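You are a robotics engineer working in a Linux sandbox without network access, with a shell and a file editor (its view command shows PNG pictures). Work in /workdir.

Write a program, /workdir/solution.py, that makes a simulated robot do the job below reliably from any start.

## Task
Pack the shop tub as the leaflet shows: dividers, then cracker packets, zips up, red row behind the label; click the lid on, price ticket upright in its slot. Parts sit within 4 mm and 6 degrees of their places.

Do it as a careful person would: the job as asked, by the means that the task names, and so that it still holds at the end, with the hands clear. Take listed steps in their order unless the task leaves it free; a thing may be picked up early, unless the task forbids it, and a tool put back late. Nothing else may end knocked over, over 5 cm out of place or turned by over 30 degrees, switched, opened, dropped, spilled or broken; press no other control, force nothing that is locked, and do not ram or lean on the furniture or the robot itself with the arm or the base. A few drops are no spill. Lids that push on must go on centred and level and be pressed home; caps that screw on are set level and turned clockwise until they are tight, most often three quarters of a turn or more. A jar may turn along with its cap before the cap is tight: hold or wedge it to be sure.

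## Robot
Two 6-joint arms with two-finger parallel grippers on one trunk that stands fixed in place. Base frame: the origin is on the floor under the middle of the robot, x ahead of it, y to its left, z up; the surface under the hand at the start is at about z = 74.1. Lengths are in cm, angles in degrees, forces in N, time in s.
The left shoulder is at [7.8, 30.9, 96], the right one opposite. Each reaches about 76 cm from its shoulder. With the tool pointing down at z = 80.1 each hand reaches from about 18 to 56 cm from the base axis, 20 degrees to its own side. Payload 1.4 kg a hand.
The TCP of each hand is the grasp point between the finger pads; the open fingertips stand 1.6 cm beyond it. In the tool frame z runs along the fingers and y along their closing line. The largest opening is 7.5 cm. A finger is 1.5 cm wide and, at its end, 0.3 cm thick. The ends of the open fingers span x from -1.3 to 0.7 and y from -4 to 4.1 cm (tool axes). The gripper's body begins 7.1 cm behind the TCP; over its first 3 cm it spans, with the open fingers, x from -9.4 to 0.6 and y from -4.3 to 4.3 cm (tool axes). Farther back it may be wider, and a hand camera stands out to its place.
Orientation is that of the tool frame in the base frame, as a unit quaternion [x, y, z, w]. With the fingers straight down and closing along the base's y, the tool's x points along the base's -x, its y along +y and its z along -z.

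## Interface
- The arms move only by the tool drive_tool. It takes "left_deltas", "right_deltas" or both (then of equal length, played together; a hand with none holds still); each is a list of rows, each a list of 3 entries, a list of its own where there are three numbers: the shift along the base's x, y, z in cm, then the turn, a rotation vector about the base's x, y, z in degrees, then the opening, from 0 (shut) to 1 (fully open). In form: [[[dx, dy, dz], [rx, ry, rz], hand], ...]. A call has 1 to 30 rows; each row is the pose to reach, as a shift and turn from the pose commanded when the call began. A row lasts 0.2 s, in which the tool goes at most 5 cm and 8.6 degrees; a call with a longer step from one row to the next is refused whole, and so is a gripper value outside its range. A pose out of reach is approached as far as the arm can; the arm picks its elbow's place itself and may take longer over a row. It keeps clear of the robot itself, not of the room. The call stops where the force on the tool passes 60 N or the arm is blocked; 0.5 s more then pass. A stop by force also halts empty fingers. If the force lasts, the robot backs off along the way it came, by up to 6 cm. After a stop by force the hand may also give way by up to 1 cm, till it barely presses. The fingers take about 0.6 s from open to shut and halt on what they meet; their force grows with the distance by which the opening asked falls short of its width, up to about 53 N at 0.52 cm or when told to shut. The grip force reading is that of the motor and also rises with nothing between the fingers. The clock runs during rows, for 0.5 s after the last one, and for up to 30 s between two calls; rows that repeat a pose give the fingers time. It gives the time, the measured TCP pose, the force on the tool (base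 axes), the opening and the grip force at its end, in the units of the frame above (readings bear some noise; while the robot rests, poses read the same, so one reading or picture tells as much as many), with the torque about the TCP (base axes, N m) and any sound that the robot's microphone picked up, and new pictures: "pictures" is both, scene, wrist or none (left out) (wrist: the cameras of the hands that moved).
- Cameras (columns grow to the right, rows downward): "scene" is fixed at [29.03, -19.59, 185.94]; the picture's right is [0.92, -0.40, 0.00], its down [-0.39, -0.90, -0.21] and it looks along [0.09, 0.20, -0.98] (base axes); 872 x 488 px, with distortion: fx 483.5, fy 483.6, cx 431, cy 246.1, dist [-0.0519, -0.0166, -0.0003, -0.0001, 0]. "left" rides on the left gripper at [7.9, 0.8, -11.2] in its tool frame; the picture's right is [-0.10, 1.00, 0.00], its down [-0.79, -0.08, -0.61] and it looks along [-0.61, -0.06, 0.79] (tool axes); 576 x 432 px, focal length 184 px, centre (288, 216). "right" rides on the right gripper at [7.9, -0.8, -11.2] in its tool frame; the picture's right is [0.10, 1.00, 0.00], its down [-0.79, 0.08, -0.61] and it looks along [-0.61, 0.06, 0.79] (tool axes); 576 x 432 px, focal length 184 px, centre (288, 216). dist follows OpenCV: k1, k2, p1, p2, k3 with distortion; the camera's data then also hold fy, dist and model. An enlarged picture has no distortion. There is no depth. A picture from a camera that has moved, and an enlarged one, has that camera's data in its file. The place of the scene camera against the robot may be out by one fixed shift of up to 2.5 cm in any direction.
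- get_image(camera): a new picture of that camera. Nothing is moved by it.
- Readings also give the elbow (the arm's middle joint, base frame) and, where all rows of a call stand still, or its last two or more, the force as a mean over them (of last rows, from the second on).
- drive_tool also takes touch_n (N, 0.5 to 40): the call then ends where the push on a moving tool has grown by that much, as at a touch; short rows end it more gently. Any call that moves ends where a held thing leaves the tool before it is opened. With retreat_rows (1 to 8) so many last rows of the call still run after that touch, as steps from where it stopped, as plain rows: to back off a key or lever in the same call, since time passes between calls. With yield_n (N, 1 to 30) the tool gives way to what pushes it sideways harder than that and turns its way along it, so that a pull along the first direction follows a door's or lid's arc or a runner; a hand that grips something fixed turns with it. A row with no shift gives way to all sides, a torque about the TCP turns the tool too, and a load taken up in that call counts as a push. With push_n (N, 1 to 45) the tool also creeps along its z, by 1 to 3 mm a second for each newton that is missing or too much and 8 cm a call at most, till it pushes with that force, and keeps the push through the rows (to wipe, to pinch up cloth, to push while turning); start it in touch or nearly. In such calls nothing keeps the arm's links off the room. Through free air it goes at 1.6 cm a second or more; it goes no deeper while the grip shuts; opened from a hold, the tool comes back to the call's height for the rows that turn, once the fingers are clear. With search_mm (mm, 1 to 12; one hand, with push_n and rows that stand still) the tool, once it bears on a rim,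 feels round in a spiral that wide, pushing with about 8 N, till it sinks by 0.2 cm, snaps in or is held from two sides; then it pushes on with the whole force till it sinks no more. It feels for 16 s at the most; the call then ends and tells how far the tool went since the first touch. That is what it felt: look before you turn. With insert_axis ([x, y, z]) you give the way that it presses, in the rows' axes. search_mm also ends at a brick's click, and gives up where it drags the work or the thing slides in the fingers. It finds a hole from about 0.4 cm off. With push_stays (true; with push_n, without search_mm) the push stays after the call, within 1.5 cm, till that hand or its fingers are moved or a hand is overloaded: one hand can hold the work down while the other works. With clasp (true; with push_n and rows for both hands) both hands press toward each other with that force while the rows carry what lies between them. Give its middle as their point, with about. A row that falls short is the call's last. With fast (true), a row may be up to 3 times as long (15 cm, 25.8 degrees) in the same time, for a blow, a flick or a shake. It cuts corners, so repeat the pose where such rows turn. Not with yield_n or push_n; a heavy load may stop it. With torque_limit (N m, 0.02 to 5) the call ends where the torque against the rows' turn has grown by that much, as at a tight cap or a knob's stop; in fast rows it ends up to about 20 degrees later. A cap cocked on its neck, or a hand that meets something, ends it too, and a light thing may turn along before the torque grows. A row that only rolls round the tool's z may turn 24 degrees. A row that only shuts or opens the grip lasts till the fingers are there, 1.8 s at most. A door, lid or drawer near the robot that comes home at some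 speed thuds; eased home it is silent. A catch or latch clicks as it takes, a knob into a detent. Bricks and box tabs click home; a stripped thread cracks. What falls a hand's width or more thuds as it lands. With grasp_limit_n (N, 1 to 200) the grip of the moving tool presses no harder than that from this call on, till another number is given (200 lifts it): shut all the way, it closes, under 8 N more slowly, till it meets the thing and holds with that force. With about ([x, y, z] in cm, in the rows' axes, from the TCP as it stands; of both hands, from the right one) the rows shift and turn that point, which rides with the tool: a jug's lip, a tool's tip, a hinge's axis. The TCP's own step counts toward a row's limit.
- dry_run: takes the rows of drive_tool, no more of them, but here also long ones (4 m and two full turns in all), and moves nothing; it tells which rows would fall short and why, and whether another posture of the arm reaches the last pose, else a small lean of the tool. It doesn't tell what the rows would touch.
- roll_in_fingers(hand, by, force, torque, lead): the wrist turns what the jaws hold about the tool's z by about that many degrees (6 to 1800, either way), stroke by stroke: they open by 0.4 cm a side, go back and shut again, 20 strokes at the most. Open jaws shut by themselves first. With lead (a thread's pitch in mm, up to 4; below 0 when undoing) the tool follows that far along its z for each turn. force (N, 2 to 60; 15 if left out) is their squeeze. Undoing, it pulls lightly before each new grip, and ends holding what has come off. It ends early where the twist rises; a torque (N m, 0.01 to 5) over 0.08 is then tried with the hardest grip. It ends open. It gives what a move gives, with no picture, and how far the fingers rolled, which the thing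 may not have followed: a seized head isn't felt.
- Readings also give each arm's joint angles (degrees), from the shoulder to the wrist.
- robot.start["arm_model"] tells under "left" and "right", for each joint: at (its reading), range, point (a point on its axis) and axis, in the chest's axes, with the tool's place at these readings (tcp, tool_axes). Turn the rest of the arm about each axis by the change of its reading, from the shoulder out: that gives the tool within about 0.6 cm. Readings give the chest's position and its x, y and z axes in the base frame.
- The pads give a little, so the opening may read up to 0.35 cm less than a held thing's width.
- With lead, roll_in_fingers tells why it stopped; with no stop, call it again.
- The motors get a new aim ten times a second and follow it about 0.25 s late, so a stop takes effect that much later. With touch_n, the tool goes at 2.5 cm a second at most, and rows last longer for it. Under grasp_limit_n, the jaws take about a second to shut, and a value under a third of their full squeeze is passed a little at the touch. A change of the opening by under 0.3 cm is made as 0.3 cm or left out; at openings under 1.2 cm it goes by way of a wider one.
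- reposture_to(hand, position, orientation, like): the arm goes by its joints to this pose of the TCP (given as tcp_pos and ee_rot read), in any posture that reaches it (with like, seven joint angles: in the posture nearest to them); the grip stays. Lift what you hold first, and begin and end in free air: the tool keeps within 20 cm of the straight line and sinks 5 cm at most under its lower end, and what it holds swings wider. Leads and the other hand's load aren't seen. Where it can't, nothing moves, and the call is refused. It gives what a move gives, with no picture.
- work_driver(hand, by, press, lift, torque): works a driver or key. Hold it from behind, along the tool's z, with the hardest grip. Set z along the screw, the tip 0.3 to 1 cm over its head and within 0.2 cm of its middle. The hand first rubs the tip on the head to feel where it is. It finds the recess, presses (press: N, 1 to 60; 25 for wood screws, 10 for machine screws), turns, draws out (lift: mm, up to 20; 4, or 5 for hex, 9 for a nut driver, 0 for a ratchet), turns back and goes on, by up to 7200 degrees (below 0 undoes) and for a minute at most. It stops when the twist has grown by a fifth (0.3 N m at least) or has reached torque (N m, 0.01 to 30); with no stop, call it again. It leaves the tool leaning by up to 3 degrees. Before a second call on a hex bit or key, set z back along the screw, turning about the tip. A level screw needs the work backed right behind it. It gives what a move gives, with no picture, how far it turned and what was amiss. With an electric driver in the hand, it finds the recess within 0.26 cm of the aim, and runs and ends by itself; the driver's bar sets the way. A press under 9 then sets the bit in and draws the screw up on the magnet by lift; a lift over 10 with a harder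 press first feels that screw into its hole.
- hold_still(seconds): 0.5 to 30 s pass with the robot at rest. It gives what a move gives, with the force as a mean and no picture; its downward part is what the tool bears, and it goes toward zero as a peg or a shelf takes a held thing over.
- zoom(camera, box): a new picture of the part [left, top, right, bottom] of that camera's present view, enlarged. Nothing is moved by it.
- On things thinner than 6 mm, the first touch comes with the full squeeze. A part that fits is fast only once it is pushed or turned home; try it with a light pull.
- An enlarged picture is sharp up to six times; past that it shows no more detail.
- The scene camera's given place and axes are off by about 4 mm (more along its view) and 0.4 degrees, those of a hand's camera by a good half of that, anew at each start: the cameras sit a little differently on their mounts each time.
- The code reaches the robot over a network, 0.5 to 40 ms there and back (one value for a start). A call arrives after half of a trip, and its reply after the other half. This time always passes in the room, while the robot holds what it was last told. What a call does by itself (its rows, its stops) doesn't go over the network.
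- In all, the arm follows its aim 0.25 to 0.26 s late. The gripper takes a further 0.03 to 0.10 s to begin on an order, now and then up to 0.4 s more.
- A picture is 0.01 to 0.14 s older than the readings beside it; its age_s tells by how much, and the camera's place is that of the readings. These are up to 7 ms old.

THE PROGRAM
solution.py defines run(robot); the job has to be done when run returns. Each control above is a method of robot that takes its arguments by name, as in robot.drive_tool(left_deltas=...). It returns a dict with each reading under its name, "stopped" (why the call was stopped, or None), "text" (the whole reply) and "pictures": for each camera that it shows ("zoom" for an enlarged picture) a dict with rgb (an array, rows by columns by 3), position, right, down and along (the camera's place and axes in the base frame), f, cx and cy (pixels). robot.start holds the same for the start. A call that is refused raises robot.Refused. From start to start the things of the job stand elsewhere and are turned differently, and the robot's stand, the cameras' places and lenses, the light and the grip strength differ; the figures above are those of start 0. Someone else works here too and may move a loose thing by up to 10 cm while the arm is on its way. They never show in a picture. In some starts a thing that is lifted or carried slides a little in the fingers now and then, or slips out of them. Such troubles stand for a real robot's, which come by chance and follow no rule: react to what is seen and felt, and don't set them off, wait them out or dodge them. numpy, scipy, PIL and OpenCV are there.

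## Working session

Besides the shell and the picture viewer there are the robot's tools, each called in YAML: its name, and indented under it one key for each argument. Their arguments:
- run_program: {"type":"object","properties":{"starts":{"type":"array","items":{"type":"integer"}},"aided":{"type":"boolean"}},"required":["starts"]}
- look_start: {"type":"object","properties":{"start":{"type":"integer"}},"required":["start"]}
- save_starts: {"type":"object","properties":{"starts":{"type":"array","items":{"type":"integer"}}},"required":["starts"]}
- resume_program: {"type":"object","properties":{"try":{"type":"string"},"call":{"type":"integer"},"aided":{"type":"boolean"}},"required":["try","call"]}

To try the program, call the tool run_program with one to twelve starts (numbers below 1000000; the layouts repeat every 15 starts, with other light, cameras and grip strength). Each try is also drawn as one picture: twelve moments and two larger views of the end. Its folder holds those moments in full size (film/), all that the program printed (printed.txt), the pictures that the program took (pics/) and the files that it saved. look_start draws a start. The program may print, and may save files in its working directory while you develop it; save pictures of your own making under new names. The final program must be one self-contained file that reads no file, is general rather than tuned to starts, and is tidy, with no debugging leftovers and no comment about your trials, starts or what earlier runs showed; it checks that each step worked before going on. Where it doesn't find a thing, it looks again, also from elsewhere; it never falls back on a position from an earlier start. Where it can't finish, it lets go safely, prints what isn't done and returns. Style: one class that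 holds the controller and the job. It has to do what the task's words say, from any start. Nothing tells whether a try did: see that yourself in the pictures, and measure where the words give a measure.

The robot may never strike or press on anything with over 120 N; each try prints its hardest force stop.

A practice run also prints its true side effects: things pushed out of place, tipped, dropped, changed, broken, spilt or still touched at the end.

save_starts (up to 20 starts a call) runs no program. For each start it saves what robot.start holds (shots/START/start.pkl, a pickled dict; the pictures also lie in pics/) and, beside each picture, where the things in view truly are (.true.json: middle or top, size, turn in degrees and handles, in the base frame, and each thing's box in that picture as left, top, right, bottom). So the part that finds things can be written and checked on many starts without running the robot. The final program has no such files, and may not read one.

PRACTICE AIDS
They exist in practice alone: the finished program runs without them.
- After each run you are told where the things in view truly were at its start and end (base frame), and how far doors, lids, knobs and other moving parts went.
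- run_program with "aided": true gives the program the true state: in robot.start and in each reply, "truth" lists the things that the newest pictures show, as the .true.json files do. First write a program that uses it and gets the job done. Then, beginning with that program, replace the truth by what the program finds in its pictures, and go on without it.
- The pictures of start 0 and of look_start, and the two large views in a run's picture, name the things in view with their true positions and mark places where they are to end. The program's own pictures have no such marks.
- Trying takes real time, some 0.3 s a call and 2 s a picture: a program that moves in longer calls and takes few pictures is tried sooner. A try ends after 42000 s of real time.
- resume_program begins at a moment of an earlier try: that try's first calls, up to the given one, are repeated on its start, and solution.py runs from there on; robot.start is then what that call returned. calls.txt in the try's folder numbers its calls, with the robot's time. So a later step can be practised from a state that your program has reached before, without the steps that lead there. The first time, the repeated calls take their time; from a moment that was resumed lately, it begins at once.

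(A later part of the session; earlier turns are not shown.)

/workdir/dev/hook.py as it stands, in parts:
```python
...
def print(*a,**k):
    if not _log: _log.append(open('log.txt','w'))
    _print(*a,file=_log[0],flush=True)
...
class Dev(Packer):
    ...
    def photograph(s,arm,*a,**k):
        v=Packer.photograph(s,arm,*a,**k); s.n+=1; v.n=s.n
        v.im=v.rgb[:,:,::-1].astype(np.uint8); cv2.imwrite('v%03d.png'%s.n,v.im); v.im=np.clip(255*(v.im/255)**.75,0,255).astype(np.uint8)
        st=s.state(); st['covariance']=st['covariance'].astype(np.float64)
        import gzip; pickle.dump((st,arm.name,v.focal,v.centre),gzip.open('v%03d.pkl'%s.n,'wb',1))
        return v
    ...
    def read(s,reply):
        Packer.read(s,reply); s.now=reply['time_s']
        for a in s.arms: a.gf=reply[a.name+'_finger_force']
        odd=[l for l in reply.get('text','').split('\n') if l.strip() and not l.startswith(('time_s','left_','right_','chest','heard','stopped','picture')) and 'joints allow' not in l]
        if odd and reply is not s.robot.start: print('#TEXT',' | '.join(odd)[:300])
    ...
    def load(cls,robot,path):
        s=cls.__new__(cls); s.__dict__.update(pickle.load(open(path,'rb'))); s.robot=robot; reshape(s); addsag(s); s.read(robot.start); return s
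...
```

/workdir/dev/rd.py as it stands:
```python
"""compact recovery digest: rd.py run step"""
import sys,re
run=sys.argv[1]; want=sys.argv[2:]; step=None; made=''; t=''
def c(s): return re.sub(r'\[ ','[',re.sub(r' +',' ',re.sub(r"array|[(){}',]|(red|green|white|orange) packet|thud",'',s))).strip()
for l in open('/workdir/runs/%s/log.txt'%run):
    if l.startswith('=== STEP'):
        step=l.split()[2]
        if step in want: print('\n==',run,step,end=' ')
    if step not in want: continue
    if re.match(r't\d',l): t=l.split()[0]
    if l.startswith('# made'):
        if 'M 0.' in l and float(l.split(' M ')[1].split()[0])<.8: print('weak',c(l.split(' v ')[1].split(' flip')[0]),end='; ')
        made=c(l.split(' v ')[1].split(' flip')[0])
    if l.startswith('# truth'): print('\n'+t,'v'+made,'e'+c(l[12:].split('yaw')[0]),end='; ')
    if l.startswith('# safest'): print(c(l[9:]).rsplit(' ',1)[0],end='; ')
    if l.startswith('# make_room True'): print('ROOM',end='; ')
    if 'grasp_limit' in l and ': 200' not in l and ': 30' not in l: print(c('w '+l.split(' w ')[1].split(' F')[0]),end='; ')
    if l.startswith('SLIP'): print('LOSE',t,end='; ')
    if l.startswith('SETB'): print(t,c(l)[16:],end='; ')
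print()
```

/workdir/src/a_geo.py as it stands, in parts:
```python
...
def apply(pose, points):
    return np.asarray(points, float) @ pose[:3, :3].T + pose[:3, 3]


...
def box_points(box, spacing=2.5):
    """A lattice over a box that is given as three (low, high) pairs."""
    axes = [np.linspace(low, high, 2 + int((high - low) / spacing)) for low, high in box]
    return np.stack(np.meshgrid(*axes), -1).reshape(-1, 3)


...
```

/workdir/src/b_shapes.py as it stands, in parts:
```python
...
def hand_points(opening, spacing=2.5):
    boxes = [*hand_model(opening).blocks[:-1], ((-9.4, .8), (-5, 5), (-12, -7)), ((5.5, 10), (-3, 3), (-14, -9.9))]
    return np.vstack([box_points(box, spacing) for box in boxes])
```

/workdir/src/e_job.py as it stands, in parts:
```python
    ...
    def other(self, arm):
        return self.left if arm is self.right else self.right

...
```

```bash
cd /workdir && ls runs/133_start181 && cat > /tmp/a.py <<'E'
import pickle,collections,re,numpy as np
d=pickle.load(open('runs/133_start181/dry.pkl','rb'))
c=collections.Counter(re.sub(r'[-\d.]+','#',t)[:260] for _,_,_,t in d)
for k,v in c.most_common(8): print(v,k)
for x in d[:40]:
    if 'body' in x[3]: print(x[0],x[1][:3,3].round(1),x[1][:3,2].round(2),x[3][:700]); break
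E
python3 /tmp/a.py; cat src/a_geo.py | head -150; grep -n "def hand_points" -A25 src/b_shapes.py; grep -n "def hand_model" -A25 src/b_shapes.py
```

```text
calls.txt
dry.pkl
film
film.png
log.txt
pics
printed.txt
solution.py
778 every row is in reach
14 right hand would fall short: row #, # (row #: the arm would meet the robot's body; short by # cm and # degrees; no clear posture reaches the last pose from here; it does with the tool turned by [#, #, #] degrees about the base axes)
10 right hand would fall short: row # (row #: the arm would meet the robot's body; short by # cm and # degrees; no clear posture reaches the last pose from here; it does with the tool turned by [#, #, #] degrees about the base axes)
10 left hand would fall short: row #, #, # (row #: the arm would meet the robot's body; short by # cm and # degrees; no clear posture reaches the last pose from here; it does with the tool turned by [#, #, #] degrees about the base axes)
10 left hand would fall short: row #, #, #, # (row #: the arm would meet the robot's body; short by # cm and # degrees; no clear posture reaches the last pose from here; it does with the tool turned by [#, #, #] degrees about the base axes)
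9 left hand would fall short: row #, # (row #: the arm would meet the robot's body; short by # cm and # degrees; no clear posture reaches the last pose from here; it does with the tool turned by [#, #, #] degrees about the base axes)
8 left hand would fall short: row # (row #: the arm would meet the robot's body; short by # cm and # degrees; no clear posture reaches the last pose from here; it does with the tool turned by [#, #, #] degrees about the base axes)
8 right hand would fall short: row #, #, #, #, # (row #: the arm would meet the robot's body; short by # cm and # degrees; no clear posture reaches the last pose from here)
right [19.9 -1.  77.3] [ 0.48  0.   -0.87] right hand would fall short: row 17, 18, 19 (row 17: the arm would meet the robot's body; short by 0.9 cm and 0.0 degrees; no clear posture reaches the last pose from here; it does with the tool turned by [0.0, 30.0, 1.0] degrees about the base axes)
"""Packs the shop tub: dividers, cracker packets, lid and price ticket.

Every thing is an edge model that is fitted to the hand cameras' pictures. One Kalman filter holds
the places of the things together with the arms' hidden errors, so each look also calibrates the
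arm that took it. Lengths are in cm at the things' nominal size; their common scale is estimated.
"""
from contextlib import suppress
from functools import partial
from itertools import product
from types import SimpleNamespace as Record

import cv2
import numpy as np
from scipy.ndimage import gaussian_filter, gaussian_filter1d, map_coordinates
from scipy.spatial import ConvexHull
from scipy.spatial.distance import cdist
from scipy.spatial.transform import Rotation

U, V, W = np.eye(3)
ZERO = np.zeros(3)
DEG = np.pi / 180
ORIGIN = np.array([45., 0., 74.])
JOINTS, BENT = [0, 1, 3, 4, 5, 6], 55
OPEN, EMPTY, GENTLE = 7.5, .025, 1.5
TIP, TIP_CORNERS = 1.6, np.array([-1.3, .7])
SWING = np.arange(-42, 43, 6)
SIDE_POST, FRONT_POST = (28, 25, 106, -34, 42), (15, 12, 104, -70, 30)


# ---------------------------------------------------------------- geometry

def frame(rotation=np.eye(3), position=ZERO):
    pose = np.eye(4)
    pose[:3, :3], pose[:3, 3] = rotation, position
    return pose


def inverse(pose):
    return frame(pose[:3, :3].T, -pose[:3, :3].T @ pose[:3, 3])


def rotation(vector):
    return cv2.Rodrigues(np.asarray(vector, float))[0]


def turn_vector(matrix):
    sine = (matrix - matrix.T)[[2, 0, 1], [1, 2, 0]] / 2
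    if np.trace(matrix) < 2.9:
        return cv2.Rodrigues(np.ascontiguousarray(matrix))[0].ravel()
    return sine * (1 + sine @ sine / 6)


def twist(six):
    return frame(rotation(six[3:]), six[:3])


def untwist(pose):
    return np.r_[pose[:3, 3], turn_vector(pose[:3, :3])]


def shift(x=0., y=0., z=0.):
    return frame(position=(x, y, z))


def turn(axis, degrees):
    return frame(rotation(axis * degrees * DEG))


def apply(pose, points):
    return np.asarray(points, float) @ pose[:3, :3].T + pose[:3, 3]


def heading(pose):
    return np.arctan2(pose[1, 0], pose[0, 0]) / DEG


def blend(start, end, part):
    six = untwist(inverse(start) @ end)
    return start @ twist(six * part)


def from_quaternion(q):
    q = np.array(q, float) / np.linalg.norm(q)
    sine = np.linalg.norm(q[:3])
    return rotation(q[:3] / max(sine, 1e-9) * 2 * np.arctan2(sine, q[3]))


def tool(yaw=0., pitch=0., roll=0.):
    """Fingers down, camera behind; pitch leans them away from the camera, roll to its left."""
    return turn(W, yaw) @ turn(U, roll) @ turn(V, -pitch) @ frame(np.diag([-1., 1., -1.]))


def sigmas(length, angle):
    return np.r_[np.broadcast_to(length, 3), np.broadcast_to(angle, 3) * DEG]


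def stage(rise, length, angle, aside=0., lean=0.):
    """A halt on a part's way down to its place, and how near to it the part has to come."""
    return Record(offset=shift(aside, 0, rise) @ turn(V, lean), tolerance=sigmas(length, angle))


def on_table(x=0., y=0.):
    return shift(x, y, ORIGIN[2])


def box_points(box, spacing=2.5):
    """A lattice over a box that is given as three (low, high) pairs."""
    axes = [np.linspace(low, high, 2 + int((high - low) / spacing)) for low, high in box]
    return np.stack(np.meshgrid(*axes), -1).reshape(-1, 3)


def forward(chain, joints, jacobian=False):
    pose, axes, points = np.eye(4), [], []
    for axis, point, angle in zip(chain.axes, chain.points, (joints - chain.zero) * DEG):
        axes.append(pose[:3, :3] @ axis)
        points.append(pose[:3, :3] @ point + pose[:3, 3])
        about = rotation(axis * angle)
        pose = pose @ frame(about, point - about @ point)
    pose = pose @ chain.tool
    if not jacobian:
        return pose
    return pose, np.vstack([np.cross(axes, pose[:3, 3] - points).T, np.transpose(axes)])


def stretch(joints):
    """How far the wrist is out beyond its usual reach, from 0 to about 1."""
    return max(np.sin(np.cumsum(joints[1:3]) * DEG).mean() - .78, 0) / .16


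def solve_joints(chain, target, joints, limits):
    """The joints nearest to the target pose, and the miss in cm."""
    weight = np.array([1, 1, 1, 20, 20, 20.])
    for _ in range(40):
        pose, jacobian = forward(chain, joints, True)
        miss = weight * np.r_[target[:3, 3] - pose[:3, 3], turn_vector(target[:3, :3] @ pose[:3, :3].T)]
        if np.linalg.norm(miss) < .003:
            break
        jacobian = jacobian * weight[:, None]
        step = np.linalg.solve(jacobian.T @ jacobian + .3 * np.eye(6), jacobian.T @ miss) / DEG
        moved = np.clip(joints + step * min(1, 25 / np.abs(step).max()), *limits.T)
        if np.abs(moved - joints).max() < .002:
            break
        joints = moved
    return joints, np.linalg.norm(miss)

169:def hand_points(opening, spacing=2.5):
170-    boxes = [*hand_model(opening).blocks[:-1], ((-9.4, .8), (-5, 5), (-12, -7)), ((5.5, 10), (-3, 3), (-14, -9.9))]
171-    return np.vstack([box_points(box, spacing) for box in boxes])
161:def hand_model(opening):
162-    levels = [(1.7, .4, -1.6, .45), (.4, -.9, -2.7, .7), (-.9, -2.4, -3.9, 1.25), (-2.4, -4, -5.2, 1.8),
163-              (-4, -5.6, -6.5, 2.4)]
164-    blocks = [(back, .75, side * (opening / 2 - .05), side * (opening / 2 + thick), low, high)
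165-              for low, high, back, thick in levels for side in (-1, 1)]
166-    return model([], blocks + [(-9.4, .8, -5.5, 5.5, -20, -5.6)])
167-
168-
169-def hand_points(opening, spacing=2.5):
170-    boxes = [*hand_model(opening).blocks[:-1], ((-9.4, .8), (-5, 5), (-12, -7)), ((5.5, 10), (-3, 3), (-14, -9.9))]
171-    return np.vstack([box_points(box, spacing) for box in boxes])
```

```bash
cd /workdir && cat > /tmp/a.py <<'E'
import pickle,re,numpy as np,sys
src=''.join(open('src/'+f).read() for f in ('a_geo.py','b_shapes.py'))
exec(src)
d=pickle.load(open('runs/133_start181/dry.pkl','rb'))
bad=np.array(['body' in t and 'last pose' in t for *_,t in d]); other=np.array(['every row' not in t for *_,t in d])&~bad
print(bad.sum(),other.sum())
for x,o in zip(d,other):
    if o: print(x[0],x[1][:3,3].round(0),x[1][:3,2].round(2),x[3][:150])
H=hand_points(2.3,1.)
Wr=box_points(((-11, 2), (-5, 5), (-26, -12)), 1.5)
for name,P in (('hand',H),('hand+wrist',np.vstack([H,Wr]))):
  best=[]
  pts=[apply(T,P) for _,T,_,_ in d]
  for zt in (84,86,88,90,92,95,100,110,130):
   for zb in (0,80,85,88):
    for yw in (10,20,30,40,50,70):
      m=np.array([p[(p[:,2]<zt)&(p[:,2]>zb)&(abs(p[:,1])<yw),0].min(initial=40) for p in pts])
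      for th in np.arange(5,25,.5):
        pr=m<th
        best.append(((pr&~bad).sum()+3*(~pr&bad).sum(),(pr&~bad).sum(),(~pr&bad).sum(),zt,zb,yw,th))
  print(name,sorted(best)[:6])
E
python3 /tmp/a.py 2>&1 | sed 's/np.int64//g;s/np.float64//g' | cut -c1-420 | head -40
```

```text
119 3
right [ 20. -15.  80.] [ 0.2  -0.83 -0.52] right hand would fall short: row 14, 15, 16, 17, 18, 19 (row 14: joint 6 at its end (1 is at the shoulder); short by 0.9 cm and 122.0 degrees; no clea
left [ 19. -17.  79.] [ 0.47 -0.02 -0.88] left hand would fall short: row 15, 16, 17, 18, 19 (row 15: joint 6 at its end (1 is at the shoulder); short by 2.4 cm and 122.0 degrees; no clear pos
left [ 25. -10.  80.] [ 0.83  0.25 -0.5 ] left hand would fall short: row 15, 16, 17, 18, 19 (row 15: joint 6 at its end (1 is at the shoulder); short by 2.0 cm and 111.0 degrees; no clear pos
hand [((52), (25), (9), 84, 0, 40, (15.0)), ((54), (24), (10), 84, 80, 40, (15.0)), ((55), (10), (15), 84, 0, 40, (14.0)), ((55), (10), (15), 84, 0, 50, (13.5)), ((55), (31), (8), 84, 0, 50, (15.0)), ((56), (11), (15), 84, 0, 70, (13.5))]
hand+wrist [((53), (17), (12), 84, 80, 50, (13.5)), ((54), (12), (14), 84, 0, 40, (13.5)), ((54), (12), (14), 84, 80, 40, (13.5)), ((54), (18), (12), 84, 0, 40, (14.0)), ((54), (18), (12), 84, 0, 50, (13.5)), ((54), (18), (12), 84, 80, 40, (14.0))]
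```

```bash
cd /workdir && cat > /tmp/a.py <<'E'
import pickle,re,numpy as np,sys
from scipy.optimize import minimize
src=''.join(open('src/'+f).read() for f in ('a_geo.py','b_shapes.py'))
exec(src)
d=pickle.load(open('runs/133_start181/dry.pkl','rb'))
d=[x for x in d if 'every' in x[3] or 'body' in x[3]]
bad=np.array(['body' in t and ('19' in t.split('(')[0]) for *_,t in d])
print(bad.sum(), sum('body' in t for *_,t in d))
H=hand_points(2.3,1.)
Wr=box_points(((-11, 2), (-5, 5), (-26, -12)), 1.5)
P=np.vstack([H,Wr])
pts=np.array([apply(T,P) for _,T,_,_ in d])
def gap(pts,x0,z0,y0): return np.maximum(np.maximum(pts[...,0]-x0,pts[...,2]-z0),abs(pts[...,1])-y0).min(1)
res=[]
for x0 in np.arange(10,18,.5):
  for z0 in np.arange(78,90,1):
    for y0 in (34,36,38,40,42,45):
        g=gap(pts,x0,z0,y0)<0
        res.append(((g&~bad).sum()+3*(~g&bad).sum(),(g&~bad).sum(),(~g&bad).sum(),x0,z0,y0))
res.sort(); print(res[:3])
g=gap(pts,*res[0][3:])
for x,gg,b,p in zip(d,g,bad,pts):
    if b and gg>0 or not b and gg<-1:
        T=x[1]; print(b,round(gg,1),x[0],T[:3,3].round(0),'z',T[:3,2].round(2),'x',T[:3,0].round(2),'minx',p[p[:,0].argmin()].round(0),x[2].round(0),re.findall(r'short by [\d.]+',x[3]),x[3].split('(')[0][28:])
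E
python3 /tmp/a.py 2>&1 | sed 's/np.int64//g;s/np.float64//g' | cut -c1-220 | head -50
```

```text
119 119
[((44), (23), (7), (13.5), (85), 42), ((45), (24), (7), (13.5), (85), 45), ((47), (32), (5), (14.0), (85), 42)]
False -2.2 left [27. 20. 81.] z [ 0.55  0.61 -0.57] x [0.04 0.67 0.75] minx [ 8. -1. 86.] [ 60.  39. 127.  37. 139. -40.] [] 
True 0.1 left [19. 28. 82.] z [ 0.39  0.35 -0.85] x [-0.21 -0.87 -0.45] minx [  4.  19. 102.] [ 31. -32. 167.  35. 118.  97.] ['short by 1.2'] row 19 
False -1.7 left [31.  6. 76.] z [ 0.8  -0.21 -0.56] x [-0.33 -0.94 -0.12] minx [ 7. 11. 86.] [ 49.  43. 158. -72. 116.  98.] [] 
False -2.0 right [ 31. -12.  76.] z [ 0.59 -0.17 -0.79] x [ 0.57 -0.6   0.56] minx [ 7. -5. 89.] [ 61.  34. 139.  -5. 128. -85.] [] 
False -1.7 right [ 35. -24.  80.] z [ 0.76 -0.37 -0.54] x [ 0.2  -0.66  0.73] minx [ 10. -11.  84.] [ 44.  34. 154. -39. 144. -97.] [] 
True 0.1 right [26. 14. 81.] z [ 0.29  0.35 -0.89] x [ 0.85 -0.53  0.07] minx [  7.   7. 101.] [ 73.  37. 102.  13. 102. -81.] ['short by 1.4']  row 19 
False -1.6 left [23. 31. 78.] z [ 0.34  0.35 -0.87] x [-0.9   0.39 -0.2 ] minx [ 9. 27. 87.] [ 25.   6. 156.   7. 115.  -1.] [] 
False -1.3 left [24. 24. 76.] z [ 0.24  0.54 -0.8 ] x [-0.8   0.58  0.15] minx [11. 21. 87.] [ 43.  33. 132.  28. 122.   5.] [] 
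True 0.8 right [27. -9. 77.] z [ 0.39 -0.04 -0.92] x [-0.55  0.79 -0.27] minx [ 12. -10.  99.] [ 46.  13. 144.   6. 109.  94.] ['short by 0.3']  row 19 
False -1.9 right [30. 16. 78.] z [ 0.58 -0.19 -0.79] x [ 0.77 -0.2   0.61] minx [ 5. 18. 92.] [ 77.  73.  48.  60. 129. -89.] [] 
True 0.2 right [ 20. -28.  76.] z [-0.05  0.39 -0.92] x [-0.98  0.17  0.12] minx [ 10. -33.  86.] [-12.  17. 148.  20.  70.  -5.] ['short by 1.1']  row 15, 16, 17, 18, 19 
True 2.1 left [21. 37. 81.] z [ 0.26  0.25 -0.93] x [-0.93 -0.21 -0.31] minx [ 7. 34. 92.] [ -8. -14. 158.  18. 100.   1.] ['short by 1.1'] row 14, 15, 16, 17, 18, 19 
True 1.2 right [22. 13. 77.] z [-0.32  0.73 -0.6 ] x [ 0.93  0.14 -0.33] minx [15.  3. 81.] [  59.   38.  127.  -24.   51. -110.] ['short by 1.3']  row 17, 18, 19 
True 1.2 right [ 20. -17.  80.] z [-0.39 -0.31 -0.87] x [ 0.86 -0.46 -0.22] minx [ 13. -15.  90.] [  50.   24.  126.   57.   86. -110.] ['short by 0.7']  row 19 
```

```bash
cd /workdir && grep -n "audit" runs/132_start179/log.txt | cut -c1-200 | tail -22; python3 dev/rd.py 132_start179 13 | cut -c1-190 | head -70
```

```text
2673:  audit red cracker packet [ 0.1  -0.21  0.17] yaw 0.0 tilt 11.0
2674:  audit red cracker packet [0.07 0.09 0.17] yaw 1.0 tilt 0.0
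2675:  audit red cracker packet [ 0.13 -0.01  0.17] yaw 1.0 tilt 0.0
2676:  audit orange cracker packet [0.13 0.13 0.17] yaw -2.0 tilt 0.0
2677:  audit orange cracker packet [ 0.07 -0.07  0.17] yaw 0.0 tilt 0.0
2678:  audit orange cracker packet [ 0.2  -0.27  0.17] yaw -1.0 tilt 9.0
2679:  audit green cracker packet [ 0.   -0.13  0.17] yaw 0.0 tilt 0.0
2680:  audit green cracker packet [0.03 0.17 0.17] yaw 1.0 tilt 0.0
2681:  audit green cracker packet [ 0.17 -0.03  0.17] yaw 0.0 tilt 0.0
2682:  audit white cracker packet [-0.03 -0.09  0.17] yaw 1.0 tilt 0.0
2683:  audit white cracker packet [-0.07  0.11  0.17] yaw 1.0 tilt 0.0
2684:  audit white cracker packet [-0.1   0.01  0.17] yaw 1.0 tilt 0.0
2685:  audit short divider [0.03 0.   0.12] yaw 0.0 tilt 0.0
2686:  audit short divider [-0.13  0.    0.12] yaw 0.0 tilt 0.0
2687:  audit long divider [-0.1  -0.06  0.12] yaw 0.0 tilt 0.0

== 132_start179 13 w 0.11 g 11.5; LOSE t1607.2; 
t1701.0 v302 [37.4 -3.4 81.5] yaw 3 tilt 85 M 1.69 e[0. 0.2 0.1]; risk 0.1 left cost 1.47 op 2.0 [0. -1.1 8.8] z [0.11 -0.57 -0.81]; w 0.0 g 22.7; w 0.0 g 22.5; LOSE t1769.8; 
t1868.8 v328 [39.2 -4.5 80.8] yaw -8 tilt 91 M 1.64 e[0.1 0.2 -0. ]; risk 12.8 left cost 1.47 op 2.0 [0. -1.1 8.8] z [0.31 -0.7 -0.64]; risk 0.0 left cost 1.01 op 0.0 [-0.5 -3.2 5.6] z [-0. 
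t2021.1 v346 [39.2 -4.6 80.7] yaw -7 tilt 89 M 1.70 e[0.1 0.2 -0.1]; risk 8.8 left cost 1.47 op 2.0 [0. -1.1 8.8] z [0.33 -0.68 -0.66]; risk 0.0 left cost 1.02 op 0.0 [-0.6 -3.2 5.7] z [0. -
t2173.5 v364 [39.2 -4.6 80.6] yaw -6 tilt 89 M 1.66 e[0.1 0.2 -0.1]; risk 6.2 left cost 1.47 op 2.0 [0. -1.1 8.8] z [0.34 -0.67 -0.66]; w 0.0 g 31.7; w 0.0 g 32.8; LOSE t2247.4; 
t2347.5 v390 [39.6 -5.5 80.7] yaw -7 tilt 89 M 1.66 e[0.1 0.1 -0.1]; risk 6.4 left cost 1.47 op 2.0 [0. -1.1 8.8] z [0.32 -0.68 -0.66]; w 0.0 g 32.2; w 0.0 g 32.0; LOSE t2419.7; 
t2521.7 v416 [40. -6.4 80.7] yaw -8 tilt 89 M 1.69 e[0.1 0.2 -0.1]; risk 7.0 left cost 1.47 op 2.0 [0. -1.1 8.8] z [0.31 -0.68 -0.66]; w 0.07 g 47.5; w 0.07 g 47.3; 
```

```bash
cd /workdir && cat dev/hook.py | head -120; ls runs/132_start179 | head -50 | tr '\n' ' '
```

```text
# ================================================================ dev hooks
import pickle, time, traceback, os
np.set_printoptions(precision=2, suppress=True, linewidth=200)
def xyz(T): return np.r_[T[:3,3],heading(T)].round(2)
def six(T):
    e=untwist(T); return np.r_[e[:3],e[3:]/DEG].round(2)
def draw(im,view,shape,pose):
    e=visible(view,shape,pose)
    if not len(e): return
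    x,n,sc,_=outline(view,e,pose); y,_,q=match(view,e,pose,3)
    for a,b,m,qq,w,s in zip(x,y,n,q,e[:,WEIGHT],sc):
        t=np.array([-m[1],m[0]])*2; c=(0,255,0) if qq>.3*w and np.linalg.norm(a-b)<max(1.2,.05*s) else (0,0,255)
        cv2.line(im,tuple(((a-t)*16).astype(int)),tuple(((a+t)*16).astype(int)),c,1,cv2.LINE_AA,4)
_print=print; _log=[]
def print(*a,**k):
    if not _log: _log.append(open('log.txt','w'))
    _print(*a,file=_log[0],flush=True)
def say(*a): print(*a); _print(*a)
def reshape(s):
    if hasattr(s,'level'):
        for a in s.arms: s.mean[a.base[2]]-=s.mean[s.level[0]]*(1+s.mean[s.scale[0]])
        J=np.eye(len(s.mean)); J[s.level[0]]=0
        for a in s.arms: J[a.base[2],s.level[0]]=-1
        s.covariance=J@s.covariance@J.T; del s.level
        for p in [s.site]+[getattr(t,'origin',None) for t in s.things]:
            if p is not None: p[2,3]=74
    M={'tub':tub_model,'rack':rack_model,'tray':tray_model,'lid':lid_model,'ticket':ticket_model,'short divider':short_model,'long divider':long_model}; C={}
    for t in s.things:
        k=t.name if t.name in M else 'p'
        if k=='tub' and t.hull[2,1]>10: t.shape=placed(lid_model(),shift(z=LID.seat),[(-TUB.length,TUB.length,-TUB.width,TUB.width,0,TUB.height)]); continue
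        if k not in C: C[k]=M.get(k,packet_model)()
        t.shape=C[k]; t.__dict__.setdefault('fallen',False)
        if k in('ticket','short divider','long divider'): t.shapes=C[k],M[k](False); t.shape=t.shapes[t.fallen]
        else: t.shapes=[t.shape]*2
def addsag(s):
    for a in s.arms:
        if not hasattr(a,'sag'): a.sag=s.unknown([1,.6,.5,.5,.4,.4]); a.slots=np.r_[a.slots,a.sag]
class Dev(Packer):
    n=0; verbose=True
    def state(s):
        return {k:v for k,v in s.__dict__.items() if k not in('robot',)}
    def photograph(s,arm,*a,**k):
        v=Packer.photograph(s,arm,*a,**k); s.n+=1; v.n=s.n
        v.im=v.rgb[:,:,::-1].astype(np.uint8); cv2.imwrite('v%03d.png'%s.n,v.im); v.im=np.clip(255*(v.im/255)**.75,0,255).astype(np.uint8)
        st=s.state(); st['covariance']=st['covariance'].astype(np.float64)
        import gzip; pickle.dump((st,arm.name,v.focal,v.centre),gzip.open('v%03d.pkl'%s.n,'wb',1))
        return v
    def measure(s,view,thing,*a,**k):
        f=Packer.measure(s,view,thing,*a,**k); s._f=f; s._all=getattr(s,'_all',[])[-3:]+[f]; return f
    def track(s,view,thing):
        e0=inverse(s.eye(view.arm))@s.pose(thing); s._all=[]; ok=Packer.track(s,view,thing); A=s._all
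        f=s._f if ok else A[0]; s.note(view,thing,f,ok,e0,'JOLT' if ok and f is not A[0] else 'track'); s._all=[]; return ok
    def note(s,view,thing,f,ok,e0,what):
        s.cover(view,thing); draw(view.im,view,s.whole(thing),f.pose); cv2.imwrite('o%03d.jpg'%view.n,view.im)
        f.view=None; s._f=None
        print('  v%03d %s %s %s %s sc %.2f n %.0f sur %.1f d'%(view.n,view.arm.name[0],what,thing.name,'ok' if ok else 'FAIL',f.score,f.agreed,f.surprise),six(inverse(e0)@f.pose),'f %.0f'%view.focal)
    def update(s,arm,thing,found):
        Packer.update(s,arm,thing,found); s._f=found
    def candidate(s,view,thing,*a,**k):
        t=time.time(); f,p=Packer.candidate(s,view,thing,*a,**k); s.note(view,thing,f,True,f.pose,'cand %.1fs %s'%(time.time()-t,xyz(p))); return f,p
    def read(s,reply):
        Packer.read(s,reply); s.now=reply['time_s']
        for a in s.arms: a.gf=reply[a.name+'_finger_force']
        odd=[l for l in reply.get('text','').split('\n') if l.strip() and not l.startswith(('time_s','left_','right_','chest','heard','stopped','picture')) and 'joints allow' not in l]
        if odd and reply is not s.robot.start: print('#TEXT',' | '.join(odd)[:300])
    def drive(s,arm,path,grip=None,**o):
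        if not len(path): return
        goal=forward(arm.chain,path[-1])@arm.rest; r=Packer.drive(s,arm,path,grip,**o)
        if s.verbose: print('t%.1f %s'%(s.now,arm.name[0]),s.pose(arm)[:3,3].round(2),'err',np.r_[arm.reading[:3,3]-goal[:3,3],turn_vector(arm.reading[:3,:3]@goal[:3,:3].T)/DEG].round(2),'w',arm.width,'g',getattr(arm,'gf',0),'F',arm.force,{k:v for k,v in o.items() if k!='insert_axis'} or '',(r or '')[:75],s.heard)
        return r
    def make_out(s,views,part,middle,extent):
        t=time.time(); b=Packer.make_out(s,views,part,middle,extent); F=s.__dict__.pop('fits',[b,b]); i=[x is b for x in F].index(True); mid=lambda p:apply(p,part.hull.mean(1))
        print('# made out',part.name,'v',s.n,mid(b.pose).round(1),'yaw %.0f tilt %.0f'%(heading(b.pose),np.degrees(np.arccos(b.pose[2,2]))),'M %.2f flip %.2f next %.2f'%(b.merit,F[i^1].merit,max([x.merit for x in F if np.linalg.norm(mid(x.pose)-mid(b.pose))>2],default=0)),'%.0fs'%(time.time()-t))
        for v in views: draw(v.im,v,part.shape,inverse(v.eye)@b.pose); cv2.imwrite('o%03d.jpg'%v.n,v.im)
        V=[Record(rgb=v.rgb.astype(np.uint8),focal=v.focal,centre=v.centre,covers=v.covers,eye=v.eye) for v in views]
        pickle.dump((s.state(),part,middle,extent,V),open('hunt%03d.pkl'%s.n,'wb')); return b
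    def safest(s,part,pose,holds,*a):
        t=time.time(); r=Packer.safest(s,part,pose,holds,*a)
        if not a: return r
        print('# safest risk %.1f'%r[0],r[1] and (r[1].name,'cost %.2f op %.1f'%(r[2].cost,r[2].opening),r[2].grasp[:3,3].round(1),'z',(s.pose(part)@r[2].grasp)[:3,2].round(2)),'%.0fs'%(time.time()-t)); return r
    def make_room(s,part):
        r=Packer.make_room(s,part); print('# make_room',r); return r
    def hunt(s,part):
        Packer.hunt(s,part); s.save('hunted%d'%s.robot.calls)
    def lose(s,part):
        say('SLIP at step',getattr(s,'step',0),part.name,'t',s.now,xyz(s.pose(part))); print(traceback.format_exc()); Packer.lose(s,part); s.save('slip%d'%s.robot.calls)
    def debug(s,*a): print(*a)
    def miss(s,part,goal):
        m=Packer.miss(s,part,goal); print('   miss',six(inverse(s.pose(s.tub)@goal)@s.pose(part)),'own',s.mean[part.slots]/sigmas(1,1)); return m
    def attempt(s,step):
        def logged():
            try: return step()
            except Exception as e: print(traceback.format_exc()); say('SETBACK step',s.step,repr(e)); raise
        return Packer.attempt(s,logged)
    def report(s):
        sd=np.sqrt(np.diag(s.covariance))
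        print('scale %.4f %.4f'%(s.mean[s.scale[0]],sd[s.scale[0]]))
        for a in s.arms:
            print(a.name,'off',s.mean[a.offset],sd[a.offset],'sag',s.mean[a.sag],'base',s.mean[a.base],'seat',s.mean[a.seat]/sigmas(1,1),sd[a.seat]/sigmas(1,1))
        for t in (s.tub,s.rack,s.tray,s.lid): print(t.name,xyz(s.pose(t)))
    def save(s,name):
        pickle.dump(s.state(),open(name+'.pkl','wb')); print('SAVED',name,'t',s.now,'call',s.robot.calls)
    @classmethod
    def load(cls,robot,path):
        s=cls.__new__(cls); s.__dict__.update(pickle.load(open(path,'rb'))); s.robot=robot; reshape(s); addsag(s); s.read(robot.start); return s
class Counting:
    def __init__(s,robot): s.r=robot; s.start=robot.start; s.Refused=robot.Refused; s.calls=0
    def __getattr__(s,k):
        def f(**o): s.calls+=1; return getattr(s.r,k)(**o)
        return f
def resume(robot,run,name):
    import re
    s=Dev.load(robot,'/workdir/runs/%s/%s.pkl'%(run,name))
    m=re.search(r'SAVED %s t \S+ call (\d+)'%name,open('/workdir/runs/%s/log.txt'%run).read()); robot.calls=int(m.group(1)) if m else 0
    return s
def play(s,first=0,last=99):
    for i,(name,step) in enumerate(s.steps()):
        if first<=i<=last:
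            print('=== STEP',i,name); s.step=i
calls.txt film film.png hunt108.pkl hunt116.pkl hunt139.pkl hunt147.pkl hunt173.pkl hunt181.pkl hunt192.pkl hunt200.pkl hunt224.pkl hunt232.pkl hunt241.pkl hunt249.pkl hunt260.pkl hunt268.pkl hunt294.pkl hunt302.pkl hunt320.pkl hunt328.pkl hunt338.pkl hunt346.pkl hunt356.pkl hunt364.pkl hunt382.pkl hunt390.pkl hunt408.pkl hunt416.pkl hunt456.pkl hunt464.pkl hunt475.pkl hunt483.pkl hunt530.pkl hunt538.pkl hunt549.pkl hunt557.pkl hunted1014.pkl hunted1085.pkl hunted1156.pkl hunted1286.pkl hunted1346.pkl hunted1486.pkl hunted1546.pkl hunted265.pkl hunted361.pkl hunted456.pkl hunted519.pkl hunted607.pkl hunted662.pkl 
```

```bash
cd /workdir && cat dev/e8.py dev/e7.py; cat dev/tl.sh; grep -n "other arm" runs/132_*/log.txt | cut -c1-260
```

```text
class D3(Dev):
    when=None
    def drive(s,arm,path,grip=None,**o):
        if s.when is not None and s.carried(arm) is not None:
            n,frac=s.when; s.when=(n-1,frac) if n else None
            if n==0:
                k=max(1,int(len(path)*frac)); path=list(path)+[path[-1]]*6
                if k>12: Dev.drive(s,arm,path[:k-8]); path=path[k-8:]; k=8
                rows=[]
                for i,j in enumerate(path[:k+3]):
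                    p=forward(arm.chain,j)@arm.rest; rows.append([(p[:3,3]-arm.reading[:3,3]).tolist(),(turn_vector(p[:3,:3]@arm.reading[:3,:3].T)/DEG).tolist(),(.15+arm.width/7.5)*(i>=k)])
                arm.grip=rows[-1][2]; s.read(s.robot.drive_tool(**{arm.name+'_deltas':rows},pictures='none',fast=True))
                raise Slipped('x')
        return Dev.drive(s,arm,path,grip,**o)
    def truth(s,part):
        T=[t for c in ('scene','left','right') for t in s.robot.get_image(camera=c).get('truth') or [] if all(w in t['name'] for w in part.name.split())]
        k=1+s.mean[s.scale[0]]; tub=[t for t in s.robot.get_image(camera='scene').get('truth') or [] if t['name']=='shop tub']
        if not T or not tub: return
        mid=(apply(s.pose(part),part.hull.mean(1))-apply(s.pose(s.tub),(0,0,TUB.height/2)))*k+tub[0]['centre']
        t=min(T,key=lambda t:np.linalg.norm(mid-t['centre'])); print('# truth err',(mid-t['centre']).round(1),'yaw',t['yaw'],'tilt',t['tilt'],'' if np.linalg.norm(mid-t['centre'])<1.2 else sorted({(*t['centre'],t['yaw'],t['tilt']) for t in T}))
    def hunt(s,part):
        if s.now>getattr(s,'limit',1e9): raise TimeoutError
        try: Dev.hunt(s,part)
        finally: s.truth(part)
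def drops(s,steps,first=0,last=99,rng=None):
    rng=rng or np.random.default_rng(int(np.asarray(s.robot.start['pictures']['scene']['rgb']).sum())); out=[]
    steps=[int(rng.choice(k)) for k in steps]
    for i,(name,step) in enumerate(s.steps()):
        if first<=i<=last:
            print('=== STEP',i,name); s.step=i; t=s.now
            if i in steps: s.when=w=(int(rng.choice([0,1,1,1,2])),round(rng.uniform(.1,1),2)); print('# drop',w)
            s.limit=t+1100
            try: r=s.attempt(step)
            except TimeoutError: r=True
            s.when=None
            if i in steps or r: out.append('%d:%.0fs%s'%(i,s.now-t,' FAIL' if r else ''))
            s.save(('fail%02d' if r else 's%02d')%i)
            if r: break
    s.report(); _print(*out); audit(s)
def say(*a):
    print(*a)
    if not a[0].startswith(('SLIP','SETB')): _print(*a)
def experiment(robot):
    if robot.start['time_s']>5:
        s=auto(robot,D3); s.when=None; drops(s,[],s.step,s.step,np.random.default_rng(0))
    else: drops(D3(robot),[(7,8),(9,10),(11,12),(13,14),(15,16),(17,18)],last=18)
class D3(Dev):
    when=None
    def drive(s,arm,path,grip=None,**o):
        if s.when is not None and s.carried(arm) is not None:
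            n,frac=s.when; s.when=(n-1,frac) if n else None
            if n==0:
                k=max(1,int(len(path)*frac)); path=list(path)+[path[-1]]*6
                if k>12: Dev.drive(s,arm,path[:k-8]); path=path[k-8:]; k=8
                rows=[]
                for i,j in enumerate(path[:k+3]):
                    p=forward(arm.chain,j)@arm.rest; rows.append([(p[:3,3]-arm.reading[:3,3]).tolist(),(turn_vector(p[:3,:3]@arm.reading[:3,:3].T)/DEG).tolist(),(.15+arm.width/7.5)*(i>=k)])
                arm.grip=rows[-1][2]; s.read(s.robot.drive_tool(**{arm.name+'_deltas':rows},pictures='none',fast=True))
                raise Slipped('x')
        return Dev.drive(s,arm,path,grip,**o)
    def truth(s,part):
        T=[t for c in ('scene','left','right') for t in s.robot.get_image(camera=c).get('truth') or [] if all(w in t['name'] for w in part.name.split())]
        k=1+s.mean[s.scale[0]]; tub=[t for t in s.robot.get_image(camera='scene').get('truth') or [] if t['name']=='shop tub']
        if not T or not tub: return
        mid=(apply(s.pose(part),part.hull.mean(1))-apply(s.pose(s.tub),(0,0,TUB.height/2)))*k+tub[0]['centre']
        t=min(T,key=lambda t:np.linalg.norm(mid-t['centre'])); print('# truth err',(mid-t['centre']).round(1),'yaw',t['yaw'],'tilt',t['tilt'],'' if np.linalg.norm(mid-t['centre'])<1.2 else sorted({(*t['centre'],t['yaw'],t['tilt']) for t in T}))
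    def hunt(s,part):
        if s.now>getattr(s,'limit',1e9): raise TimeoutError
        try: Dev.hunt(s,part)
        finally: s.truth(part)
def drops(s,steps,first=0,last=99,rng=None):
    rng=rng or np.random.default_rng(int(np.asarray(s.robot.start['pictures']['scene']['rgb']).sum())); out=[]
    steps=[int(rng.choice(k)) for k in steps]
    for i,(name,step) in enumerate(s.steps()):
        if first<=i<=last:
            print('=== STEP',i,name); s.step=i; t=s.now
            if i in steps: s.when=w=(int(rng.choice([0,1,1,1,2])),round(rng.uniform(.1,1),2)); print('# drop',w)
            s.limit=t+1100
            try: r=s.attempt(step)
            except TimeoutError: r=True
            s.when=None
            if i in steps or r: out.append('%d:%.0fs%s'%(i,s.now-t,' FAIL' if r else ''))
            s.save(('fail%02d' if r else 's%02d')%i)
            if r: break
    s.report(); _print(*out); audit(s)
def say(*a):
    print(*a)
    if not a[0].startswith(('SLIP','SETB')): _print(*a)
class D4(D3):
    skip=True
    def hunt(s,part):
        if s.skip: s.skip=False
        else: D3.hunt(s,part)
def experiment(robot):
    s=auto(robot,D4); s.when=None; s.skip=s.resumed.startswith('hunted'); drops(s,[],s.step,s.step,np.random.default_rng(0))
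#!/bin/sh
# log between two times
awk -v a=$2 -v b=$3 '/^t[0-9]/{t=substr($1,2)+0} t>=a&&t<=b' /workdir/runs/$1/log.txt | grep -vE '^(  File|    |Trace|$)|(tray|rack) FAIL' | sed -E 's/ err \[[^]]*\] w/ w/; s/stopped in row/STOP/; s/ +/ /g; s/[{}'"'"']//g; s/ ?thud//g; s/ (red|green|white|orange) packet/ P/; s/grasp_limit_n:/L/; s/ f [0-9]+$//; s/\[ /[/g' | cut -c1-${W:-130}
runs/132_start179/log.txt:592:#TEXT right hand out of reach, approached as far as the arm can: row 14 (row 14: the arm would meet the other arm; short by 1.1 cm and 2.0 degrees)
runs/132_start179/log.txt:594:#TEXT left hand out of reach, approached as far as the arm can: row 1 (row 1: the arm would meet the other arm; short by 0.9 cm and 0.0 degrees)
runs/132_start179/log.txt:595:#TEXT left hand out of reach, approached as far as the arm can: row 1 (row 1: the arm would meet the other arm; short by 0.6 cm and 7.0 degrees)
runs/132_start179/log.txt:599:#TEXT left hand out of reach, approached as far as the arm can: row 1 (row 1: the arm would meet the other arm; short by 0.6 cm and 6.0 degrees)
runs/132_start179/log.txt:606:#TEXT left hand out of reach, approached as far as the arm can: row 1 (row 1: the arm would meet the other arm; short by 0.5 cm and 6.0 degrees)
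runs/132_start180/log.txt:2348:#TEXT right hand out of reach, approached as far as the arm can: row 1 (row 1: the arm would meet the other arm; short by 0.7 cm and 1.0 degrees)
runs/132_start180/log.txt:2350:#TEXT left hand out of reach, approached as far as the arm can: row 1 (row 1: the arm would meet the other arm; short by 1.9 cm and 0.0 degrees)
runs/132_start180/log.txt:2351:#TEXT left hand out of reach, approached as far as the arm can: row 1 (row 1: the arm would meet the other arm; short by 4.2 cm and 7.0 degrees)
runs/132_start180/log.txt:2356:#TEXT left hand out of reach, approached as far as the arm can: row 1 (row 1: the arm would meet the other arm; short by 3.3 cm and 4.0 degrees)
```

```bash
cd /workdir && sed -n '586,612p' runs/132_start179/log.txt | sed -E 's/ +/ /g' | cut -c1-150; echo; sed -n '2342,2362p' runs/132_start180/log.txt | sed -E 's/ +/ /g' | cut -c1-150; sed -n '120,$p' dev/hook.py
```

```text
t723.5 l [27.83 1.89 86.69] err [-0.09 0.15 -0.04 -0.05 -0.15 0.07] w 2.05 g 0.1 F [-0.7 0.5 0.2] {'touch_n': 10} 
 v150 l track red packet ok sc 0.92 n 48 sur 0.2 d [-0.03 0.05 -0. 0.05 0.05 -0.04] f 632
t725.8 l [29.63 1.35 85.62] err [ 0.11 0.07 0. 0.05 -0.14 0.14] w 2.05 g 0.0 F [-0.4 0.8 0.6] {'touch_n': 8} 
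t727.7 l [29.66 1.23 85.59] err [ 0.03 -0.12 -0.02 0.07 -0.02 -0.14] w 0.07 g 36.8 F [ 0.3 -0.7 -0.9] {'grasp_limit_n': 1.5} 
t728.6 l [29.66 1.23 85.59] err [ 0. 0. 0. 0. -0. 0.] w 0.07 g 36.8 F [0. 0.8 0.9] {'grasp_limit_n': 12} 
t730.7 l [29.65 1.38 96.61] err [-0.01 0.14 0.01 -0.1 0.12 0.03] w 0.07 g 37.1 F [ 0.5 0.1 -1.3] 
#TEXT right hand out of reach, approached as far as the arm can: row 14 (row 14: the arm would meet the other arm; short by 1.1 cm and 2.0 degrees)
t734.1 r [ 16.96 -12.76 104.18] err [ 2.02 -0.82 0.21 1.63 -0.46 -4.29] w 1.21 g 0.1 F [-0.3 -0.3 -0.1] 
#TEXT left hand out of reach, approached as far as the arm can: row 1 (row 1: the arm would meet the other arm; short by 0.9 cm and 0.0 degrees)
#TEXT left hand out of reach, approached as far as the arm can: row 1 (row 1: the arm would meet the other arm; short by 0.6 cm and 7.0 degrees)
t735.6 l [29.65 1.4 96.64] err [ -3.33 -3.08 2.18 2.07 -53.16 0.97] w 0.07 g 36.9 F [ 0. -0.2 -0.1] 
 v151 r track tub ok sc 0.94 n 184 sur 2.3 d [-0.2 0.08 -0.02 -0.03 0.11 -0.02] f 457
 v151 r track red packet ok sc 0.90 n 46 sur 0.1 d [ 0.07 -0.19 0. -0.91 -0.27 -0.39] f 457
#TEXT left hand out of reach, approached as far as the arm can: row 1 (row 1: the arm would meet the other arm; short by 0.6 cm and 6.0 degrees)
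t737.6 l [29.64 1.41 96.62] err [ -3.39 -3.15 2.66 2. -52.24 0.53] w 0.07 g 37.0 F [-0.3 0. -0.4] {'touch_n': 8} 
 v152 r track tub ok sc 0.92 n 182 sur 1.0 d [-0.03 0.03 -0.05 -0.05 0.01 -0.04] f 474
 v152 r track red packet ok sc 0.92 n 47 sur 0.0 d [ 0.01 0. 0.01 0.07 0.02 -0.09] f 474
 v153 l track tub ok sc 0.93 n 161 sur 2.0 d [-0.17 0.17 0.08 0.19 0.05 0.24] f 414
 v153 l track red packet ok sc 0.98 n 48 sur 0.1 d [ 0.03 -0.01 0.04 -0.08 -0.08 0.2 ] f 414
 miss [ 3.13 4.18 6.46 53.35 2.41 -0.13] own [-0.03 -0.01 0.08 -0.13 0.31 -0.09]
#TEXT left hand out of reach, approached as far as the arm can: row 1 (row 1: the arm would meet the other arm; short by 0.5 cm and 6.0 degrees)
t740.2 l [29.57 1.31 96.58] err [ -3.48 -3.28 2.73 2.35 -52.79 0.82] w 0.07 g 36.8 F [ 0. -0.2 -0.5] 
t743.6 r [ 28.06 -25.07 106.07] err [-0.02 -0.09 0.08 0.06 0.28 0.04] w 1.21 g 0.1 F [0.9 0.1 0.8] 
t747.8 l [33.14 4.85 94.55] err [ 0.15 -0.02 0.1 0.32 0.08 0.12] w 0.07 g 36.8 F [ 0.1 0.1 -0.2] 
 v154 r track tub ok sc 0.95 n 181 sur 2.3 d [ 0.13 -0.07 -0.25 -0.26 -0.14 -0.2 ] f 510
 v154 r track red packet ok sc 0.85 n 47 sur 0.2 d [-0.02 0.08 0.16 0.2 0.25 0.2 ] f 510
t749.8 l [32.93 4.98 93.7 ] err [-0.06 0.09 -0.08 0.12 -0.11 0.13] w 0.07 g 37.0 F [ 1.2 -0.7 0.8] {'touch_n': 8} 

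 v519 l track white packet ok sc 0.99 n 67 sur 0.7 d [ 0.06 0.07 -0.09 0.03 0.04 0.08] f 663
t3125.6 l [ 27.58 -17.52 76.34] err [-0.13 0.12 0.2 0.57 0.19 0.27] w 2.02 g 0.1 F [-2.3 1.7 2.9] {'touch_n': 8} 
t3128.9 l [ 29.82 -17.91 79.9 ] err [ 0.1 -0.11 -0.37 -0.52 -0.1 0.1 ] w 2.02 g 0.0 F [ 0.5 0.2 -0.9] 
t3130.8 l [ 30.24 -18.07 80.55] err [ 0.4 -0.15 0.63 -0.39 -1.61 0.26] w 0.07 g 42.4 F [-1. -0.2 2.7] {'grasp_limit_n': 1.5} 
t3131.8 l [ 30.24 -18.07 80.55] err [-0. 0. -0. 0. -0. 0.] w 0.07 g 42.3 F [-0.9 0.2 2.6] {'grasp_limit_n': 12} 
t3133.9 l [ 29.88 -17.9 90.83] err [-0.36 0.16 -0.71 0.73 1.59 -0.82] w 0.07 g 41.8 F [-0.7 0. -1.1] 
#TEXT right hand out of reach, approached as far as the arm can: row 1 (row 1: the arm would meet the other arm; short by 0.7 cm and 1.0 degrees)
t3134.7 r [ 27.72 -24.3 105.86] err [ 13.27 -12.59 2.06 8.85 -7.7 -34.34] w 1.22 g 0.1 F [ 0.1 -0.1 -0.5] 
#TEXT left hand out of reach, approached as far as the arm can: row 1 (row 1: the arm would meet the other arm; short by 1.9 cm and 0.0 degrees)
#TEXT left hand out of reach, approached as far as the arm can: row 1 (row 1: the arm would meet the other arm; short by 4.2 cm and 7.0 degrees)
t3136.2 l [ 29.88 -17.91 90.84] err [-11.3 -22.13 -3.36 -2.05 -44.64 -4.57] w 0.07 g 41.6 F [ 0.4 -0.4 0.1] 
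 v520 r track tub FAIL sc 0.25 n 2 sur 0.0 d [ 0.05 -0.01 -0.04 -0.02 -0.04 -0.03] f 632
 v521 r cand 1.1s [ 49.31 2.27 74. -80.62] tub ok sc 0.20 n 13 sur 0.1 d [0. 0. 0. 0. 0. 0.] f 368
 v522 r cand 0.8s [ 49.85 -1.72 74. -80.93] tub ok sc 0.33 n 25 sur 0.1 d [0. 0. 0. 0. 0. 0.] f 780
#TEXT left hand out of reach, approached as far as the arm can: row 1 (row 1: the arm would meet the other arm; short by 3.3 cm and 4.0 degrees)
t3141.6 l [ 28.13 24.97 106.21] err [ 0.12 -0.03 0.2 -0.1 0.39 0.48] w 0.07 g 41.5 F [ 0.6 -0.4 -1. ] 
t3144.9 r [ 25. -4.13 102.59] err [-0.04 0.06 0.02 0.08 -0.06 0.44] w 7.49 g 0.0 F [-0.1 -0.8 -0.6] 
 v523 r cand 0.9s [ 37.47 -0.88 74.1 -89.58] tub ok sc 0.97 n 167 sur 0.5 d [0. 0. 0. 0. 0. 0.] f 349
 v524 r cand 0.8s [ 37.46 -0.88 74.13 -89.58] tub ok sc 0.92 n 178 sur 0.4 d [0. 0. 0. 0. 0. 0.] f 530
t3157.7 l [41.55 5.2 94.2 ] err [-0.12 0.01 0.18 -0.91 0.13 0.14] w 0.07 g 41.6 F [-1.3 0.9 -1.1] {'touch_n': 8} 
 v525 r track tub ok sc 0.92 n 168 sur 1.6 d [-0.04 -0.01 0. 0.01 0.02 0.02] f 510
            print('=== STEP',i,name); s.step=i
            if s.attempt(step) is not None: s.save('fail'); say('GAVE UP at',i,name); break
            s.save('s%02d'%i)
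    s.report(); say('done t %.0f pics %d'%(s.now,s.n))
def audit(s):
    T={}
    for c in ('scene','left','right'):
        for t in s.robot.get_image(camera=c).get('truth') or []: T[(t['name'],*np.round(t['centre'],0))]=t
    T=list(T.values()); tub=[t for t in T if t['name']=='shop tub']
    if not tub: return
    tub=tub[0]; k=1+s.mean[s.scale[0]]; B=inverse(shift(*tub['centre'])@turn(W,tub['yaw'])); worst={}
    for t in T:
        p=apply(B,t['centre'])/k+(0,0,TUB.height/2); n=t['name']; yaw=(t['yaw']-tub['yaw']+45)%90-45
        if 'packet' in n: G=[(u*TUB.cell,(list(COLOURS).index(n.split()[0])-1.5)*TUB.row,TUB.floor+4.23) for u in(-1,0,1)]; n='packet'
        elif 'short' in n: G=[(u*TUB.groove,0,TUB.floor+2.65) for u in(-1,1)]
        elif 'long' in n: G=[(0,u*TUB.row,TUB.floor+2.65) for u in(-1,0,1)]
        elif 'lid' in n: G=[(0,0,LID.seat+LID.top/2)]
        elif 'ticket' in n: G=[(0,0,LID.seat+LID.floor+TICKET.height/2)]
        else: continue
        d=min((p-g for g in G),key=np.linalg.norm); print('  audit',t['name'],d,'yaw %.1f tilt %.1f'%(yaw,t['tilt']))
        w=worst.setdefault(n.split()[-1][:3] if 'div' not in n else 'div',[0,0,0,0]); w[0]+=1; w[1:]=np.maximum(w[1:],(np.linalg.norm(d),abs(yaw),t['tilt']))
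    say('AUDIT',' '.join('%s%d %.2f y%.0f t%.0f;'%(n,*w) for n,w in worst.items()))
def run(robot):
    t=time.time(); robot=Counting(robot)
    try: experiment(robot)
    except Exception: print(traceback.format_exc()); say(traceback.format_exc()[-300:])
    say('real %.0f s'%(time.time()-t))
def auto(robot,cls=None):
    import re,glob
    best=None
    for f in sorted(glob.glob('/workdir/runs/*/log.txt')):
        for name,t,c in re.findall(r'SAVED (\w+) t (\S+) call (\d+)',open(f).read()):
            if abs(float(t)-robot.start['time_s'])<3 and os.path.exists(f[:-7]+name+'.pkl'):
                st=pickle.load(open(f[:-7]+name+'.pkl','rb'))
                if 'left' not in st: continue
                d=sum(np.abs(st[a].joints-np.array(robot.start[a+'_joint angles'])[JOINTS]).sum() for a in('left','right'))+abs(float(t)-robot.start['time_s'])*.1
                if best is None or d<best[0]: best=d,f.split('/')[-2],name
    say('resume',best); s=resume(robot,*best[1:])
    if cls: s.__class__=cls
    fresh=Packer.__new__(Packer); fresh.mean,fresh.covariance=np.zeros(0),np.zeros((0,0)); fresh.left,fresh.right,fresh.things=s.left,s.right,[]; fresh.prepare_job()
    for k,v in fresh.__dict__.items(): s.__dict__.setdefault(k,v)
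    for t in s.things:
        f=next(f for f in fresh.things if t.name.endswith(f.name))
        for k,v in f.__dict__.items():
            if k not in t.__dict__ or k in('enough','post','rolls','opening','release','squeeze','bite','widths'): setattr(t,k,v)
    s.resumed=best[2]; return s
```

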